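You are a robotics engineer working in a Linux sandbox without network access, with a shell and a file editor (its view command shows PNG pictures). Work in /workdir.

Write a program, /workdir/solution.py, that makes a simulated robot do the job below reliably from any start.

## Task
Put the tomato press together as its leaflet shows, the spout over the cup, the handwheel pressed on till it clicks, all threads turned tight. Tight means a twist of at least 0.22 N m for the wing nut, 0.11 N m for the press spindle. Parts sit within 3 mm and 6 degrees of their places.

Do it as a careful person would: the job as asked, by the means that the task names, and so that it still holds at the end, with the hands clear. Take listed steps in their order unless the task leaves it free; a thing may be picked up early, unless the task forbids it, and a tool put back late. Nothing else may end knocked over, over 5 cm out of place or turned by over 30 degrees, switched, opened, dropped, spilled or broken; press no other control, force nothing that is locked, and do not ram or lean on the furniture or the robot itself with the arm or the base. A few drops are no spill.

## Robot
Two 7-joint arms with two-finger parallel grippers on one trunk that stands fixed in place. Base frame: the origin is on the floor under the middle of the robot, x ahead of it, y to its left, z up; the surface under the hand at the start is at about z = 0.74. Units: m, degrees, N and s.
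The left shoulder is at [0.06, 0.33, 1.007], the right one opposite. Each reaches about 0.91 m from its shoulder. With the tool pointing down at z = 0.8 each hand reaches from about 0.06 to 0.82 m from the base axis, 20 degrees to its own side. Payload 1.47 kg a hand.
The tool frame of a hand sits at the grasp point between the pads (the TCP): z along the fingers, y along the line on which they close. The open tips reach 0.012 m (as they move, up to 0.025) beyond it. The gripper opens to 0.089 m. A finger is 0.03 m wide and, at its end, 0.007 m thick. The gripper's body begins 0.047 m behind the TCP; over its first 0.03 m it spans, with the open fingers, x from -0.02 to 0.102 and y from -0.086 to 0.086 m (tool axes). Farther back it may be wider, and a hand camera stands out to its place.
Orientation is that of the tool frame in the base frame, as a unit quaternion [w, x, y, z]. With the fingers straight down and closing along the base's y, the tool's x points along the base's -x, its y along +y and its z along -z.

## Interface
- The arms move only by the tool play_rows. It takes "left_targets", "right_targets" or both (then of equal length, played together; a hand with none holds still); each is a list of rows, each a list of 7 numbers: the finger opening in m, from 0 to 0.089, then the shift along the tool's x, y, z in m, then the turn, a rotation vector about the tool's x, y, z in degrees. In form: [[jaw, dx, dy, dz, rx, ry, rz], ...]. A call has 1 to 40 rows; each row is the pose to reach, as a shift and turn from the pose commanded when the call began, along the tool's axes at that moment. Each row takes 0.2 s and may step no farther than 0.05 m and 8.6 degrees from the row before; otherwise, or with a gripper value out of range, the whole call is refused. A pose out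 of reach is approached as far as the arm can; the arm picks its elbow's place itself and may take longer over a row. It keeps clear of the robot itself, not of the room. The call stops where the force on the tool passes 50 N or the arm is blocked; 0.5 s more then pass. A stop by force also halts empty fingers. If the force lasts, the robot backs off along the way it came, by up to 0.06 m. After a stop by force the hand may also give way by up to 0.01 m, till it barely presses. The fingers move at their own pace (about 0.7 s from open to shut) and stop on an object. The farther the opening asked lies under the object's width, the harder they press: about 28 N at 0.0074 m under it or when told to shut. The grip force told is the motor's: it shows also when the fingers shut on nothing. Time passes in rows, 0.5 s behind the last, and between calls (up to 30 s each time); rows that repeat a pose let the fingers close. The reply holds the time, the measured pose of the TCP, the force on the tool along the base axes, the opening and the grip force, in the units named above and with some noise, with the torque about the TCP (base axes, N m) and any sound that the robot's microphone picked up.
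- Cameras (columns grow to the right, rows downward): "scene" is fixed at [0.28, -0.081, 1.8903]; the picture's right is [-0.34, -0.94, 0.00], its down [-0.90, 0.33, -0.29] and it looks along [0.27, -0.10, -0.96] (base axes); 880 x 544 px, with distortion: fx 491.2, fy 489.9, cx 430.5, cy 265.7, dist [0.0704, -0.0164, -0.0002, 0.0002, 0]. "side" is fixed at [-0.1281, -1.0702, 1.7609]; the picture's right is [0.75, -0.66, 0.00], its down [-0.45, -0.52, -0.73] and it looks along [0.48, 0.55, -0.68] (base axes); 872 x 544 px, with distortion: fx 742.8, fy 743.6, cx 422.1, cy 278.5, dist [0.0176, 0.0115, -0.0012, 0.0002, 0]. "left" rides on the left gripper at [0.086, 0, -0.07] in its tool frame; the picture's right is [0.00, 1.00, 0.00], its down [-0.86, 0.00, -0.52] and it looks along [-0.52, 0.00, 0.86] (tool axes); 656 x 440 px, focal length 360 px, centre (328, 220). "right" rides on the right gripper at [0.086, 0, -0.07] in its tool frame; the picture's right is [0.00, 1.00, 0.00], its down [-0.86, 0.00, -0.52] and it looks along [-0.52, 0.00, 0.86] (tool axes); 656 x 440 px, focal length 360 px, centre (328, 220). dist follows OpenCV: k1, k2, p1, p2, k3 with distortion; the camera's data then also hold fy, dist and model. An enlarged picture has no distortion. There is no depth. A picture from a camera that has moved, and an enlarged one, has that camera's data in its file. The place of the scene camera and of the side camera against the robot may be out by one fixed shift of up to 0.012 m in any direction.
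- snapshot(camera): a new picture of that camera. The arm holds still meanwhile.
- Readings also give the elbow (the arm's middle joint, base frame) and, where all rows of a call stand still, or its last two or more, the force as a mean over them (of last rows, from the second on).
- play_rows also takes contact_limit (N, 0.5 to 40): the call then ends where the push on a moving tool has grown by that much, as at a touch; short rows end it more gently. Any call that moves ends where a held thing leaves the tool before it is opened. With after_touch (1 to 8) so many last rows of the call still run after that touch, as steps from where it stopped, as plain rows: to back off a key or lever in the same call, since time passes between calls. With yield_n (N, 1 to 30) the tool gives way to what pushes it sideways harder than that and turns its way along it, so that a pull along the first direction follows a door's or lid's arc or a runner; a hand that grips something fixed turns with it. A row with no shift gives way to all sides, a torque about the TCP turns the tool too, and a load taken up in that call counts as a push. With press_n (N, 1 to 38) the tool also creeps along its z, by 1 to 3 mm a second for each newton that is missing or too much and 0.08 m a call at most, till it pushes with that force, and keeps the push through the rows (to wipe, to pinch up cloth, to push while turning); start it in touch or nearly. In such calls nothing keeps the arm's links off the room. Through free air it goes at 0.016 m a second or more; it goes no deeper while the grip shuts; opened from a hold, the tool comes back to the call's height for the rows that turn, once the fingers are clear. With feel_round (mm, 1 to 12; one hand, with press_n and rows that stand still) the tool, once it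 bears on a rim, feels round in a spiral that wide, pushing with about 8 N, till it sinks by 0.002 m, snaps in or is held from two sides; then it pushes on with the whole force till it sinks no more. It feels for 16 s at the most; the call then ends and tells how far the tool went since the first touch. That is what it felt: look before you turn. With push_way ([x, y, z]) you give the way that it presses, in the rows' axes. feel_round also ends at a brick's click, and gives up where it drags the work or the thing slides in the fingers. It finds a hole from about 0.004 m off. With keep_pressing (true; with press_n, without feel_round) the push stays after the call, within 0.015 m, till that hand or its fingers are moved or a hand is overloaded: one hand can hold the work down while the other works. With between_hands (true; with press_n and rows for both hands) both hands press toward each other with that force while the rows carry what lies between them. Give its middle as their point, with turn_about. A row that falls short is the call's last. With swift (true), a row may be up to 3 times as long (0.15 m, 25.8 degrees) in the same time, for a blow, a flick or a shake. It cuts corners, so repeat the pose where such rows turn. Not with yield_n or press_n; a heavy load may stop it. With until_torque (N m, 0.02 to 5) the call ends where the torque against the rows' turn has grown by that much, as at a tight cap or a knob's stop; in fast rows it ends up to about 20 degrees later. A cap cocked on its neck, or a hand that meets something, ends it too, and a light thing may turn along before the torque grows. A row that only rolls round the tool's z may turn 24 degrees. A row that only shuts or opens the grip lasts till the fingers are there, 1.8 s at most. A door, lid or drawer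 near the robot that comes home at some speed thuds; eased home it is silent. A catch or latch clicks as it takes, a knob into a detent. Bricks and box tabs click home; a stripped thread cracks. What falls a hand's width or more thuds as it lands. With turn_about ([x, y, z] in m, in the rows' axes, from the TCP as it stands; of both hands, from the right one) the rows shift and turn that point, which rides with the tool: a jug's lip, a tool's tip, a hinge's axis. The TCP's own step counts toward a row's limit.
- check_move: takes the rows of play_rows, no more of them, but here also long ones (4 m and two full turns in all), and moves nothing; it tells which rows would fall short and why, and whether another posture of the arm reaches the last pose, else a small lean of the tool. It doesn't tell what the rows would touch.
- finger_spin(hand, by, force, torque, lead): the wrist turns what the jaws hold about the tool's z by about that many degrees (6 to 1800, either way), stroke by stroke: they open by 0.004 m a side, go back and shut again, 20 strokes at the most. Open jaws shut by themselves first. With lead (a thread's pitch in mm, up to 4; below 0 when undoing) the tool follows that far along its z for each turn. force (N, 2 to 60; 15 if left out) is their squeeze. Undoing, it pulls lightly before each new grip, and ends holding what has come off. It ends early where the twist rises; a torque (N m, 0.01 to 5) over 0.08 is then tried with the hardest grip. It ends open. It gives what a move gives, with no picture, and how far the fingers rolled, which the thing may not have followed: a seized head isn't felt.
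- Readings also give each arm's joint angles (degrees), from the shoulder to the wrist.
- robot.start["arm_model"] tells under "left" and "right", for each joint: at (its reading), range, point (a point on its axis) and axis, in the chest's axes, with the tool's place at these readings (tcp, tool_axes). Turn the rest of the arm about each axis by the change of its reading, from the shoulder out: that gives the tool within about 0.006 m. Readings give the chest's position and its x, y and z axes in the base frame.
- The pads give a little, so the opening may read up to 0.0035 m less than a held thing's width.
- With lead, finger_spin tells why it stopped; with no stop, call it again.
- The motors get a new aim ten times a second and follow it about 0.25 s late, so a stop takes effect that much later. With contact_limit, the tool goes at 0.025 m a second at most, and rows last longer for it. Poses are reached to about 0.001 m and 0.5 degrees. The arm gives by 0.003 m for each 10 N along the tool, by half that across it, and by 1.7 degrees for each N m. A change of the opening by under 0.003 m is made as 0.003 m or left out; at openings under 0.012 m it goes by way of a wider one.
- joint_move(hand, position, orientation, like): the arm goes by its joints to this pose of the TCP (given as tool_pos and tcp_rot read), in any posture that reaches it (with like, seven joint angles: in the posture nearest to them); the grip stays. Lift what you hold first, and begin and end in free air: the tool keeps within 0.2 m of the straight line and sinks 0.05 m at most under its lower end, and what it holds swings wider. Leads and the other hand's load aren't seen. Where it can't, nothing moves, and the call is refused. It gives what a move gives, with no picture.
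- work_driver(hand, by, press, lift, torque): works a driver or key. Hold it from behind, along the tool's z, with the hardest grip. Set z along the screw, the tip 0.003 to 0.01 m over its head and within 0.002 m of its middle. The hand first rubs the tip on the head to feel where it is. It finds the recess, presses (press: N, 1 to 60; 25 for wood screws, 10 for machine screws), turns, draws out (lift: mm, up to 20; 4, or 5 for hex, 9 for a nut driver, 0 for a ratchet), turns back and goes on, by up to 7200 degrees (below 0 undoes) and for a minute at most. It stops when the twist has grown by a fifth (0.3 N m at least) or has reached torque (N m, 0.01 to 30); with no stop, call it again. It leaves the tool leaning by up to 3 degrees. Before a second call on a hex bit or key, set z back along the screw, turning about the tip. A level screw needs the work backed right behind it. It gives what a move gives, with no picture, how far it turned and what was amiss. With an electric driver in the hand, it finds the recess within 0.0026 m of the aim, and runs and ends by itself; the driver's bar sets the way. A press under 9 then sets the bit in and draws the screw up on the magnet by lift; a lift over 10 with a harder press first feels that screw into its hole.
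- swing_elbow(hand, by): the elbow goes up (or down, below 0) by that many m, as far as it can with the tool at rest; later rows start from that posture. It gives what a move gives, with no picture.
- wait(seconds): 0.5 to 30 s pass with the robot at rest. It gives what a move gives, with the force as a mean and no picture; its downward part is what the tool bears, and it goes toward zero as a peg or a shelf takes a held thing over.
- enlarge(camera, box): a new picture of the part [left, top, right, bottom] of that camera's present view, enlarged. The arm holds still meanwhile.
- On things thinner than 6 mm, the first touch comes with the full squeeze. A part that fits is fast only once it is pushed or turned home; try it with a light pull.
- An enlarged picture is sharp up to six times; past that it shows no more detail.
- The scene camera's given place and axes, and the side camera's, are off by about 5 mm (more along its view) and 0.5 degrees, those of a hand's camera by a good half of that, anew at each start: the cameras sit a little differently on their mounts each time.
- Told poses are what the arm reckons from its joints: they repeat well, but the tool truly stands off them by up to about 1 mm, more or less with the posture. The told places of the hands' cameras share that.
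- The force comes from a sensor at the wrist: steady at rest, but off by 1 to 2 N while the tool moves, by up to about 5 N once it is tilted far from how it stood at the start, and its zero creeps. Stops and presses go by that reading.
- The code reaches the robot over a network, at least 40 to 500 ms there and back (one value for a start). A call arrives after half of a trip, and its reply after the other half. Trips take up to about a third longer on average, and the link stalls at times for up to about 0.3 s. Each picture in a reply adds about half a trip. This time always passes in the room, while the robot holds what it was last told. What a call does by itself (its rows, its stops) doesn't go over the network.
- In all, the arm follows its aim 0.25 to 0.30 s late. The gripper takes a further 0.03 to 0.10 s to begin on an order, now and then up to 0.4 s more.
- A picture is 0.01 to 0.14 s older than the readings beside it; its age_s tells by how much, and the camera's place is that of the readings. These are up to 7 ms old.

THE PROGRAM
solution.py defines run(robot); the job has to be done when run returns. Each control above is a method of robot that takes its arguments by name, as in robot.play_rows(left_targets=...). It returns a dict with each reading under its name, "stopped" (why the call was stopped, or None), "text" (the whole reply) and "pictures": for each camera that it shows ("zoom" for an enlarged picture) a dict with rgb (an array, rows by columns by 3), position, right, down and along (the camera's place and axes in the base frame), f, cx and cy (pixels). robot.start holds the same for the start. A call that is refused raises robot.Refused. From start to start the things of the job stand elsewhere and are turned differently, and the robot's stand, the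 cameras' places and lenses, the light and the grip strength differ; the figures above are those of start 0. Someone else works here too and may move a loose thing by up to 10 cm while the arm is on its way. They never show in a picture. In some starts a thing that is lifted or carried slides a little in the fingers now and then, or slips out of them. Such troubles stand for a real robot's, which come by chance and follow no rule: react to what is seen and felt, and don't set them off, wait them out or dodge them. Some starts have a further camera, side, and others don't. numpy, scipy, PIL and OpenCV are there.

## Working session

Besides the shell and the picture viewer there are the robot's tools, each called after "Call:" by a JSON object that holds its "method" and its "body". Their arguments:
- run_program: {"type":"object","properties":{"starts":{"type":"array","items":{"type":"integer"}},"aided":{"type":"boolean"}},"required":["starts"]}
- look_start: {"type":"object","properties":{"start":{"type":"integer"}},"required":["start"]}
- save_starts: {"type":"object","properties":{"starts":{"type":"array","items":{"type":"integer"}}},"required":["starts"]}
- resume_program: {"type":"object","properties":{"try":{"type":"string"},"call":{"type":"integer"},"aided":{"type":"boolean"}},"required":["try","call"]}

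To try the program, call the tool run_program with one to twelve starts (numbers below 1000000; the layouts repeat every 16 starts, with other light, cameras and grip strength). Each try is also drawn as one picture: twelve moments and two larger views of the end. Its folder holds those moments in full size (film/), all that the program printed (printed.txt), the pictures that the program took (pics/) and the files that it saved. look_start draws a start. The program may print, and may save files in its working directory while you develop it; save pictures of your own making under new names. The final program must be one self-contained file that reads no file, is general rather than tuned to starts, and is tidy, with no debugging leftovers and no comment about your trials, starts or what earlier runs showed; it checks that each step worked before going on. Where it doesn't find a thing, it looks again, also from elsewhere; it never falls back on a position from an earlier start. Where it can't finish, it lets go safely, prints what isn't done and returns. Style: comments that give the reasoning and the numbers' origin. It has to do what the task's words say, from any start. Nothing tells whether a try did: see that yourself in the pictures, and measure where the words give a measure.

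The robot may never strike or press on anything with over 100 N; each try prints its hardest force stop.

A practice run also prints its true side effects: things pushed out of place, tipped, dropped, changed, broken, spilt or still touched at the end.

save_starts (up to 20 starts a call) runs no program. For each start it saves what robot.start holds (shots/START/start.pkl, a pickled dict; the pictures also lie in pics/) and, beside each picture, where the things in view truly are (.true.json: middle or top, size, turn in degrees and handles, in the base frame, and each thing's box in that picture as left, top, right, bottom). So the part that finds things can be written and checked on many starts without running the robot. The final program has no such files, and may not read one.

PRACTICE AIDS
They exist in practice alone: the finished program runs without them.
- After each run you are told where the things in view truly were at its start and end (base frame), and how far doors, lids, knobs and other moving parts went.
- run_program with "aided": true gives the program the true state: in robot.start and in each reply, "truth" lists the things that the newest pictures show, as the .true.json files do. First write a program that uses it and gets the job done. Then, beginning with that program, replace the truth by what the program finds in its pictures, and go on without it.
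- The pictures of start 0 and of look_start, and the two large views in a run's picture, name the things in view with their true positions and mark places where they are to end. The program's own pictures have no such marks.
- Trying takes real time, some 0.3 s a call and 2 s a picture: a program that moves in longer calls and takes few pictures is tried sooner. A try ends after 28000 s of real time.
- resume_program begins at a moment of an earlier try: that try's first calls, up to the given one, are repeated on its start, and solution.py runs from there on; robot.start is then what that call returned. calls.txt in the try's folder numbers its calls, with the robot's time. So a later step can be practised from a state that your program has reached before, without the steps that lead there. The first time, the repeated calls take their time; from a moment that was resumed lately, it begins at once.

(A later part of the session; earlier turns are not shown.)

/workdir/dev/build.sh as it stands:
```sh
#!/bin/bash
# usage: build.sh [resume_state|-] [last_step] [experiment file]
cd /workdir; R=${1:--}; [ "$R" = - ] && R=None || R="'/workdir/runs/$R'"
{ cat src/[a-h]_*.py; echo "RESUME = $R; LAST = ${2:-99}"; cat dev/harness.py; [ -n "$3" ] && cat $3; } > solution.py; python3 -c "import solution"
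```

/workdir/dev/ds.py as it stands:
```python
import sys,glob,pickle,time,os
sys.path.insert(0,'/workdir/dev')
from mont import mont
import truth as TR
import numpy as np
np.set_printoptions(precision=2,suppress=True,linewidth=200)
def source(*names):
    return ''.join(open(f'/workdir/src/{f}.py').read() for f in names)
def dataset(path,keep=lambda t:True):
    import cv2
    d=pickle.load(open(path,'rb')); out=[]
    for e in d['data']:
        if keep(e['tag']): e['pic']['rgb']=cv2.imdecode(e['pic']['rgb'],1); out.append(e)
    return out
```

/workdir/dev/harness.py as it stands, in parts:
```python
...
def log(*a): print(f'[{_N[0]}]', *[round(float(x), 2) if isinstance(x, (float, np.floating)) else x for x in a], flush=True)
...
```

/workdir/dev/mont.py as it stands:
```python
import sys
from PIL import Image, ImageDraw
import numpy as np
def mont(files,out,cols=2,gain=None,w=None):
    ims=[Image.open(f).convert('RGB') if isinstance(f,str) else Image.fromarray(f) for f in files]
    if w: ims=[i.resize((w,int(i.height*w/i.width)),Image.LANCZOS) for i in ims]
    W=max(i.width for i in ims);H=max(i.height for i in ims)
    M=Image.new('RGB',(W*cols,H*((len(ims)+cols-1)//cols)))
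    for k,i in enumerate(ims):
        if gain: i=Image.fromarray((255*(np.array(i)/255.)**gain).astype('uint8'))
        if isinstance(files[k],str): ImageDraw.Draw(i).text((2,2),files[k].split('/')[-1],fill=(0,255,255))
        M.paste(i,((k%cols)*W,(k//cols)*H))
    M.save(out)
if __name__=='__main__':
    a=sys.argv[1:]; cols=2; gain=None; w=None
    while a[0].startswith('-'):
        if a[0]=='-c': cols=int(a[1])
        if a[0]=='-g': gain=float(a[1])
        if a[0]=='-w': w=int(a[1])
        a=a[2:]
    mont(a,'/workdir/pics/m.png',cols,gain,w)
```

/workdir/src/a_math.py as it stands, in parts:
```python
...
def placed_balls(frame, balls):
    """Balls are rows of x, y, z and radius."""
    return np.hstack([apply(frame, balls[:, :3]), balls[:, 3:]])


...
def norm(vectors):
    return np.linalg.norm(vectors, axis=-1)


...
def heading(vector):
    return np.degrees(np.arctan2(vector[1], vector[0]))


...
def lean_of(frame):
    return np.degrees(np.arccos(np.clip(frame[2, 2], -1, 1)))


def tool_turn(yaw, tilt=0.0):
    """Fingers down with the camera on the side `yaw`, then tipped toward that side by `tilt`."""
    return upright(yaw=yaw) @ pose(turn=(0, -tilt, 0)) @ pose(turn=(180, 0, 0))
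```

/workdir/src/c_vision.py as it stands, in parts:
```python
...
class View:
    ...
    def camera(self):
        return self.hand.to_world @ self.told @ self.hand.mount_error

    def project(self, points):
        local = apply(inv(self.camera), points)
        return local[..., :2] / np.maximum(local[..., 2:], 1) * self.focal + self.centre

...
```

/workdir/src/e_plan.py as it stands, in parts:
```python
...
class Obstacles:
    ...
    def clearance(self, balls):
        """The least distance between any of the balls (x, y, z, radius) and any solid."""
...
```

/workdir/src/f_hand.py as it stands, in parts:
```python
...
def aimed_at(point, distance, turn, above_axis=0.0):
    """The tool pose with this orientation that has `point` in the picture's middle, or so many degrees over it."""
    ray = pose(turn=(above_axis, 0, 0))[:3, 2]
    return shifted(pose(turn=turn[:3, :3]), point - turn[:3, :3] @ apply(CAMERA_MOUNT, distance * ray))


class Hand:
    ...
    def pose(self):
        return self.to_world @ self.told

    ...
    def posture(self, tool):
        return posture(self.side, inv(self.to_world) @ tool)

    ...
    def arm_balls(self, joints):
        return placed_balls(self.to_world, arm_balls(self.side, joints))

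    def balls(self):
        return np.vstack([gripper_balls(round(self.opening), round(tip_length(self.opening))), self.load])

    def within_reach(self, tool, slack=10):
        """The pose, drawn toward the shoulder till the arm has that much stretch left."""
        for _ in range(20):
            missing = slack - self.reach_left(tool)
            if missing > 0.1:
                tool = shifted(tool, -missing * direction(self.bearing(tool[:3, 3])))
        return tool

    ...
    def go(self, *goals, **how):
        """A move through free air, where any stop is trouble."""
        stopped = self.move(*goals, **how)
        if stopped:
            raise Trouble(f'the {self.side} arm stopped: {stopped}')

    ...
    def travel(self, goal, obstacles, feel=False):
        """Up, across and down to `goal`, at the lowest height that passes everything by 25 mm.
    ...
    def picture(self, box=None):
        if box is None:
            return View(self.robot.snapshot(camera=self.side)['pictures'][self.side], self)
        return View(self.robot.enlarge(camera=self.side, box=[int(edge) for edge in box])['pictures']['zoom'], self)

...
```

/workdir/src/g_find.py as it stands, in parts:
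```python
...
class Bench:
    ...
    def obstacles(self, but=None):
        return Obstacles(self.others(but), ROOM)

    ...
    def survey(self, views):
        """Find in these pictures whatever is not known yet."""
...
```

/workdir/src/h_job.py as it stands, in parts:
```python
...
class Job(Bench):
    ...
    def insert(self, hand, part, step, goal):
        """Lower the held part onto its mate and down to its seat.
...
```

View /workdir/runs/022_start40/film.png

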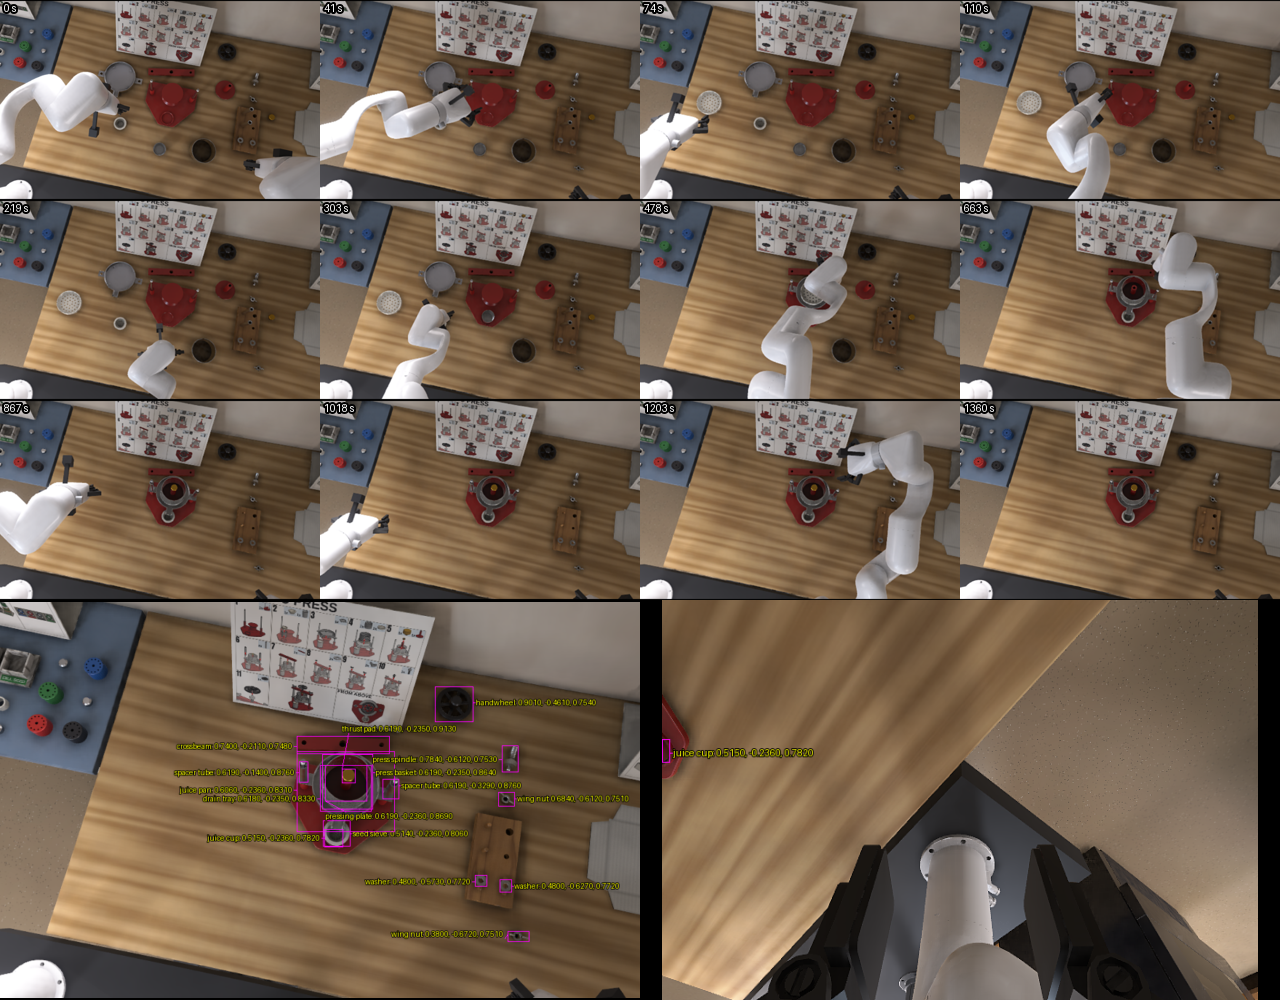

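```bash
cd /workdir
cat dev/t6.py | head -40; cat dev/t3.py | head -40; ls runs/022_start40/pics | sed -n '/^4[0-3]/p' | tr '\n' ' '; sed -n 376,384p runs/022_start40/calls.txt
```

```text
import sys; sys.path.insert(0,'/workdir/dev')
from ds import *
exec(source('a_math','b_arm','c_vision','d_parts','e_plan','f_hand','g_find','h_job'))
log=lambda *a:0
K={'juice cup':CUP,'seed sieve':SIEVE,'juice pan':PAN,'drain tray':TRAY,'press basket':BASKET,'pressing plate':PLATE,'thrust pad':PAD,'spacer tube':TUBE,'crossbeam':BEAM,'washer':WASHER,'wing nut':NUT,'press spindle':SPINDLE,'handwheel':WHEEL}
class R: start=pickle.load(open('/workdir/shots/0/start.pkl','rb'))
def world(l):
    B=TR.BASE[l]-([8,0] if l in(12,14) else 0); hs=[Hand(R,'left'),Hand(R,'right')]
    for h in hs: h.to_world=upright(*-B)
    P=[Part(BASE,np.eye(4)),Part(LEAFLET,upright(*{0:(164,88,0,1.6),2:(165,96),6:(182,91),9:(171,102,0,-2),1:(164,114,0,3.5),3:(168,76),7:(174,129),12:(172,90)}.get(l,(175,115))))]
    for n,c,y,t in TR.layout(l):
        k=K[n]; x,yy=c[:2]-B; F=upright(x,yy)@k.rests[0]
        if k is PAN: F=upright(x,yy,0,y+90)@upright(12.5)
        if k is BEAM: F=upright(x,yy,0,y+90)
        if k is NUT: F=upright(x,yy,0,y)
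        if k is SPINDLE: F=upright(x,yy,0,y-90)@upright(15)@k.rests[0]
        if k is PAD and t: F=upright(x,yy,0,-113)@k.rests[1]
        P.append(Part(k,F))
        if k is WASHER: ry=y+90
    m=np.mean([p.pose[:3,3] for p in P if p.kind is WASHER],0); P.append(Part(RACK,upright(m[0],m[1],0,ry)@upright(54.5)))
    return hs,P
def d(m):
    t=m.start@m.grip.tool; return '%s%.1f/t%d'%(m.hand.side[0],m.cost,180-lean_of(t))
for l in map(int,sys.argv[2:] if __name__=="__main__" else []):
    hs,P=world(l); t=time.time(); o=f'{l}:'
    for s in STEPS:
        k=s.kind; g=upright(*s.place); e=s.entry-s.drop+10
        p=[p for p in P if p.kind is k and not p.mounted][0]; oth=[q for q in P if q is not p]; t1=time.time()
        if sys.argv[1]=='all' or k.name[:4] in sys.argv[1]:
            gs=[raised(g,s.drop)@upright(yaw=a) for a in (range(0,180,15) if k is NUT else [0])]
            m=plan_move(hs,p,gs,e,oth); o+=' '+k.name[:4]+':'
            if m is None:
                m=k is BEAM and plan_drag(hs,p,gs,e,oth) or plan_stopover(hs,p,gs,e,oth)
                if m is None: o+='NOSTOP'
                else:
                    o+=d(m)+('[y%d r%d %s]'%(m.grip.tool[1,3],np.degrees(np.arcsin(m.grip.tool[2,1])),m.drag) if k is BEAM else '')+'>'; p.pose=m.goal; m=plan_move(hs,p,gs,e,oth)
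            o+=d(m) if m else 'NONE'
        p.pose=g; p.mounted=True
        if time.time()-t1>4: o+='(%ds)'%(time.time()-t1)
    print(o,flush=True)
import sys; sys.path.insert(0,'/workdir/dev')
from t2 import *
NAME={'juice cup':'cup','seed sieve':'sieve','juice pan':'pan','drain tray':'tray','press basket':'basket','pressing plate':'plate','thrust pad':'pad','spacer tube':'tube','crossbeam':'beam','washer':'washer','wing nut':'nut','press spindle':'spindle','handwheel':'wheel'}
def ready(run):
    st=int(run.split('start')[1]); hs,vs=load(run,lambda t:t[:3]=='cal' or t[:2]=='sv'); Bs=[]
    for side,h in hs.items():
        B,s=calibrate([v for v in vs if v.side==side and v.tag[:3]=='cal'],h,upright(*TR.BASE[st%16]),EDGES['base']); h.to_world=inv(B); Bs.append(B[:3,3])
    o=np.mean(Bs,0); tr=[(NAME[n],c-o,y,t) for n,c,y,t in TR.layout(st)]
    return st,hs,[v for v in vs if v.tag[:2]=='sv'],tr
def lying(lean,centre_z,height): return shifted(pose(turn=(0,lean,0))@upright(z=-centre_z),height*UP)
def turns(rest,step,upto=360): return [upright(yaw=a)@rest for a in range(0,upto,step)]
I=np.eye(4)
FR={k:[I] for k in EDGES}; FR.update(pan=turns(I,6),beam=turns(I,3,180),nut=turns(I,15,180),spindle=turns(lying(80,34.5,13),12),pad=[I]+turns(lying(49,8.75,11),30))
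if __name__=='__main__':
  for run in sorted(glob.glob('runs/010_*'))[int(sys.argv[1])::int(sys.argv[2])]:
    st,hs,vs,tr=ready(run); t=time.time()
    sw=Sweep(vs,(0,0),np.array([360,600]),1.25); big=Sweep(vs,(0,0),np.array([360,600]),2.0); out=[]
    for k in EDGES:
        if k=='base': continue
        pk=(big if k in('pan','beam') else sw).peaks(EDGES[k][::2],FR[k],5,20); T=[c for n,c,y,t in tr if n==k]; o=k+':'
        for s,F in pk:
            c=apply(F,(0,0,34.5 if k=='spindle' else 0)); d=min(norm((c-x)[:2]) for x in T)
            near=min(tr,key=lambda e:norm((e[1]-c)[:2]))
            o+=' %.2f%s'%(s,'*' if d<(15 if k=='pan' else 5) else '('+near[0][:2]+')' if norm((near[1]-c)[:2])<40 else '')
        out.append(o)
    print(st,round(time.time()-t),' | '.join(out),flush=True)
408_zoom.json 408_zoom.png 411_zoom.json 411_zoom.png 423_zoom.json 423_zoom.png 427_zoom.json 427_zoom.png 376 827.2 s play_rows
377 829.1 s play_rows
378 830.6 s play_rows
379 831.0 s enlarge
380 833.0 s play_rows
381 843.0 s play_rows
382 844.4 s play_rows
383 845.8 s play_rows
384 847.8 s play_rows
```

```bash
cd /workdir; cat > dev/x5.py <<'EOF'
def experiment(job, robot, st):
    L, R = job.hands
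    log(robot.start['text'])
    log('pose', R.pose[:3, 3], 'tilt', 180 - lean_of(R.pose), 'dir', heading(R.pose[:3, 2]), R.joints, R.posture(R.pose))
    for p in job.parts:
        o = Obstacles([p]); a, g = o.clearance(R.arm_balls(R.joints)), o.clearance(placed_balls(R.pose, R.balls()))
        if min(a, g) < 60: log(p.kind.name, 'arm', a, 'gripper', g)
    log(R.arm_balls(R.joints).round())
    for k, (yaw, tilt) in enumerate(((-40, 100), (-80, 100))):
        L.travel(L.within_reach(aimed_at((0, -60, 220), 380, tool_turn(yaw, tilt))), job.obstacles()); L.go(L.pose, hold=1); v = L.picture()
        im = np.ascontiguousarray(v.rgb[..., ::-1]).copy()
        for b in np.vstack([R.arm_balls(R.joints), placed_balls(R.pose, R.balls())]):
            if b[3] > 15: cv2.circle(im, tuple(int(c) for c in v.project(b[:3])), int(b[3] * v.focal / norm(b[:3] - v.camera[:3, 3])), (0, 255, 0), 1)
        cv2.imwrite(f'arm{k}.jpg', im)
EOF
dev/build.sh 022_start40/state_t381.pkl 99 dev/x5.py
```

```text
(no output)
```

Call:
{"method": "resume_program", "body": {"try": "022_start40", "call": 381}}

```text
start 40: the program ran to its end; ended at 861 s after 8 calls; force stops 0; side effects: tp pan is still touched; picture: runs/023_start40/film.png
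truly, at the start (base frame, m): juice cup middle [0.368, -0.227, 0.77], turned 40.0 degrees; seed sieve middle [0.445, -0.027, 0.75], turned -160.0 degrees; juice pan middle [0.652, 0.027, 0.751], turned -90.0 degrees; drain tray middle [0.494, 0.229, 0.749], turned 131.0 degrees; press basket middle [0.4, -0.414, 0.776], turned 94.0 degrees; pressing plate middle [0.706, -0.481, 0.781], turned -92.0 degrees; thrust pad middle [0.617, -0.705, 0.749], turned 57.0 degrees; spacer tube middle [0.55, -0.573, 0.814], turned -90.0 degrees; washer middle [0.48, -0.573, 0.772], turned -90.0 degrees; spacer tube middle [0.607, -0.573, 0.814], turned -90.0 degrees; washer middle [0.48, -0.627, 0.772], turned -90.0 degrees; crossbeam middle [0.74, -0.211, 0.748], turned -80.0 degrees; wing nut middle [0.684, -0.612, 0.751], turned -124.0 degrees; wing nut middle [0.38, -0.672, 0.751], turned -89.0 degrees; press spindle middle [0.784, -0.612, 0.753], turned -11.0 degrees; handwheel middle [0.901, -0.461, 0.754], turned -134.0 degrees
truly, at the end (base frame, m): juice cup middle [0.515, -0.236, 0.782], turned 40.0 degrees; seed sieve middle [0.514, -0.236, 0.806], turned 124.0 degrees; juice pan middle [0.607, -0.236, 0.831], turned -90.0 degrees; drain tray middle [0.619, -0.235, 0.833], turned 131.0 degrees; press basket middle [0.62, -0.235, 0.864], turned 124.0 degrees; pressing plate middle [0.62, -0.235, 0.869], turned -62.0 degrees; thrust pad middle [0.62, -0.235, 0.913], turned 56.0 degrees; spacer tube middle [0.619, -0.14, 0.876], turned -45.0 degrees; washer middle [0.48, -0.573, 0.772], turned -90.0 degrees; spacer tube middle [0.62, -0.329, 0.876], turned -61.0 degrees; washer middle [0.48, -0.627, 0.772], turned -90.0 degrees; crossbeam middle [0.74, -0.211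, 0.748], turned -80.0 degrees; wing nut middle [0.684, -0.612, 0.751], turned -124.0 degrees; wing nut middle [0.38, -0.672, 0.751], turned -89.0 degrees; press spindle middle [0.784, -0.612, 0.753], turned -11.0 degrees; handwheel middle [0.901, -0.461, 0.754], turned -134.0 degrees
```

```bash
cd /workdir; cut -c1-200 runs/023_start40/log.txt | grep -v "^left\|^chest"; python3 dev/mont.py runs/023_start40/arm?.jpg
```

```text
[381] t: 843.0
right_tool_pos: [0.7403, -0.215, 0.8199]
right_tcp_rot: [-0.264, 0.601, 0.721, 0.22]
right_ft_force: [2.2, -0.8, 1.4]
right_ft_torque: [-0.06, 0.09, 0.12]
right_width: 0.044
right_gripper_force: 0.1
right_joint angles: [-18.0, 71.0, 39.1, 46.0, 2.9, 76.8, -101.5]
right_elbow: [0.346, -0.388, 1.0642]
right joints allow a turn about the tool's z of: [290.0, -80.0]
stopped in row 7 (right hand): the force on the tool changed by as much as was asked; the commanded pose now lies on the row's line, as far along as the tool got
[381] pose [121.17  19.89  78.94] tilt 40.22 dir 100.3 [ -18.    71.    39.1   46.     2.9   76.8 -101.5] [ -10.87   67.15   19.93   45.82   21.38   78.27 -108.  ]
[381] base arm 57.67 gripper 31.41
[381] leaflet arm 111.99 gripper 42.3
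[381] pan arm 140.97 gripper -3.92
[381] tray arm 155.1 gripper 11.44
[381] basket arm 111.98 gripper 13.75
[381] plate arm 133.49 gripper 22.12
[381] crossbeam arm 206.96 gripper 36.72
[381] [[-273. -153.  323.   70.]
 [-246. -197.  381.   50.]
 [-209. -190.  368.   50.]
 [-171. -183.  356.   50.]
 [-134. -177.  344.   50.]
 [ -96. -170.  332.   50.]
 [ -75. -166.  326.   44.]
 [ -39. -176.  300.   44.]
 [  -3. -187.  273.   42.]
 [  34. -190.  253.   42.]
 [  71. -183.  241.   42.]
 [  73. -158.  261.   42.]
 [  75. -139.  277.   46.]
 [ 112. -138.  272.   46.]
 [ 150. -137.  267.   46.]]
[383]   travel left [-207.  114.  284.] top 360 lack 0 miss [ 1.   0.1 -0.7] slack 334 elbow 408/481 armroom 136 q7 39
[387]   travel left [-47. 207. 284.] top 284 lack 0 miss [0.4 0.4 0. ] slack 232 elbow 397/404 armroom 109 q7 41
[389] END real 611.39 cpu 1.1
```

View /workdir/pics/m.png

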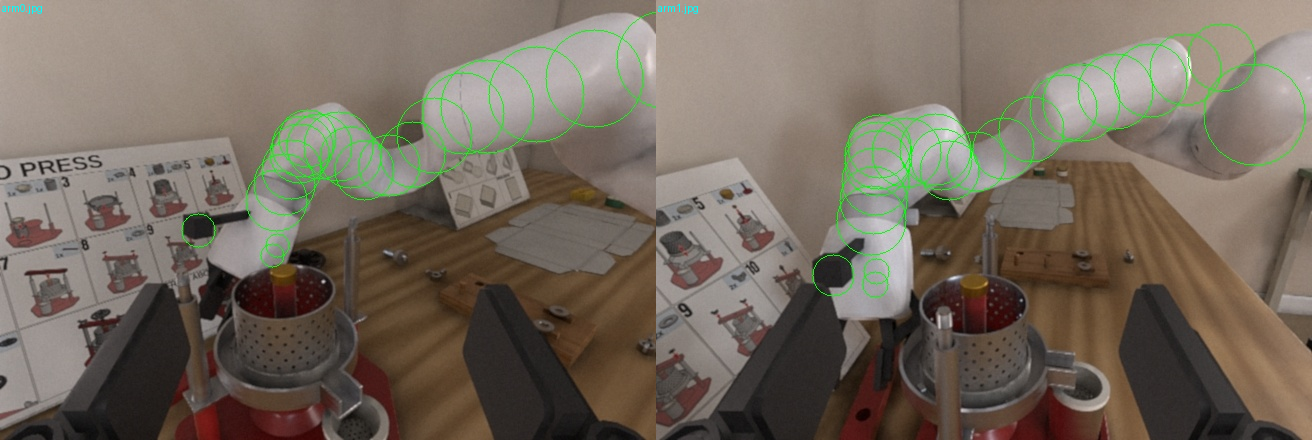

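```bash
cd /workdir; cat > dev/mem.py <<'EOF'
import sys; sys.path.insert(0,'/workdir/dev')
from off import *
import resource
def mem(tag): print(tag, 'peak MB', resource.getrusage(resource.RUSAGE_SELF).ru_maxrss // 1024, 'cpu %.0f' % time.process_time(), flush=True)
mem('import')
job, st = load_state(sys.argv[1], 0)
views = run_views(sys.argv[1], job, 0, 93)[-32 - 6:]
views = [v for v in run_views(sys.argv[1], job, 0, 93) if v.camera[2, 3] > 0 and abs(v.focal - v.hand.focal / 0.54) < 15 and v.camera[2, 2] < -0.99] if 0 else overview_views(sys.argv[1], job)
mem(f'{len(views)} views')
job.parts = job.parts[:1]
job.survey(views); mem('survey')
EOF
ls runs/022_start40/pics | head -12; cat runs/022_start40/pics/$(ls runs/022_start40/pics | grep zoom.json | head -1); ls runs/022_start40/pics | grep zoom.png | sort -n | head -48 | tr '\n' ' '; grep -n "enlarge" runs/022_start40/calls.txt | head -46 | awk '{print $1}' | tr '\n' ' '
```

```text
000_left.json
000_left.png
000_right.json
000_right.png
000_scene.json
000_scene.png
000_side.json
000_side.png
009_left.json
009_left.png
013_zoom.json
013_zoom.png
{"position": [0.606, -0.2445, 1.1806], "right": [-0.7205, -0.6933, 0.0044], "down": [-0.6932, 0.7206, 0.0162], "along": [-0.0145, 0.0086, -0.9999], "f": 641.5, "cx": 368.1, "cy": 253.0, "age_s": 0.089}013_zoom.png 017_zoom.png 021_zoom.png 025_zoom.png 029_zoom.png 033_zoom.png 037_zoom.png 038_zoom.png 039_zoom.png 040_zoom.png 044_zoom.png 045_zoom.png 046_zoom.png 047_zoom.png 051_zoom.png 052_zoom.png 053_zoom.png 054_zoom.png 058_zoom.png 059_zoom.png 060_zoom.png 061_zoom.png 068_zoom.png 072_zoom.png 076_zoom.png 080_zoom.png 084_zoom.png 088_zoom.png 093_zoom.png 094_zoom.png 095_zoom.png 096_zoom.png 099_zoom.png 100_zoom.png 102_zoom.png 103_zoom.png 106_zoom.png 107_zoom.png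 108_zoom.png 109_zoom.png 113_zoom.png 114_zoom.png 115_zoom.png 116_zoom.png 120_zoom.png 124_zoom.png 137_zoom.png 141_zoom.png 10:10 13:13 16:16 19:19 22:22 25:25 28:28 29:29 30:30 31:31 34:34 35:35 36:36 37:37 40:40 41:41 42:42 43:43 46:46 47:47 48:48 49:49 54:54 57:57 60:60 63:63 66:66 69:69 72:72 73:73 74:74 75:75 78:78 79:79 80:80 81:81 84:84 85:85 86:86 87:87 90:90 91:91 92:92 93:93 96:96 100:100 
```

```bash
cd /workdir; ls; wc -l src/*.py; ls dev runs
```

```text
dev
pics
runs
shots
solution.py
src
start0
tab.py
tab.txt
   91 src/a_math.py
   96 src/b_arm.py
  194 src/c_vision.py
  178 src/d_parts.py
  180 src/e_plan.py
  259 src/f_hand.py
  222 src/g_find.py
  395 src/h_job.py
 1615 total
dev:
__pycache__
build.sh
corr0_right.npy
ds.py
e1.py
e2.py
e3.py
e4.py
e5.py
e6.py
e9.py
ed.py
harness.py
kin.py
kin0.py
lg.sh
lib0.py
m1.py
m2.py
mem.py
mont.py
p.py
t1.py
t2.py
t3.py
t4.py
t5.py
t6.py
t7.py
t8.py
t9.py
tools.py
truth.py
v.py
x1.py
x2.py
x3.py
x4.py
x5.py

runs:
001_start0
003_start0
004_start0
005_start0
006_start0
007_start0
008_start0
009_start12
010_start16
010_start17
010_start18
010_start19
010_start22
010_start23
010_start25
010_start28
011_start0
012_start0
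013_start0
013_start12
013_start7
014_start12
015_start0
015_start12
015_start7
016_start7
017_start7
018_start7
019_start7
020_start7
021_start7
022_start33
022_start34
022_start35
022_start36
022_start37
022_start38
022_start40
022_start41
022_start42
022_start44
022_start45
022_start46
023_start40
```

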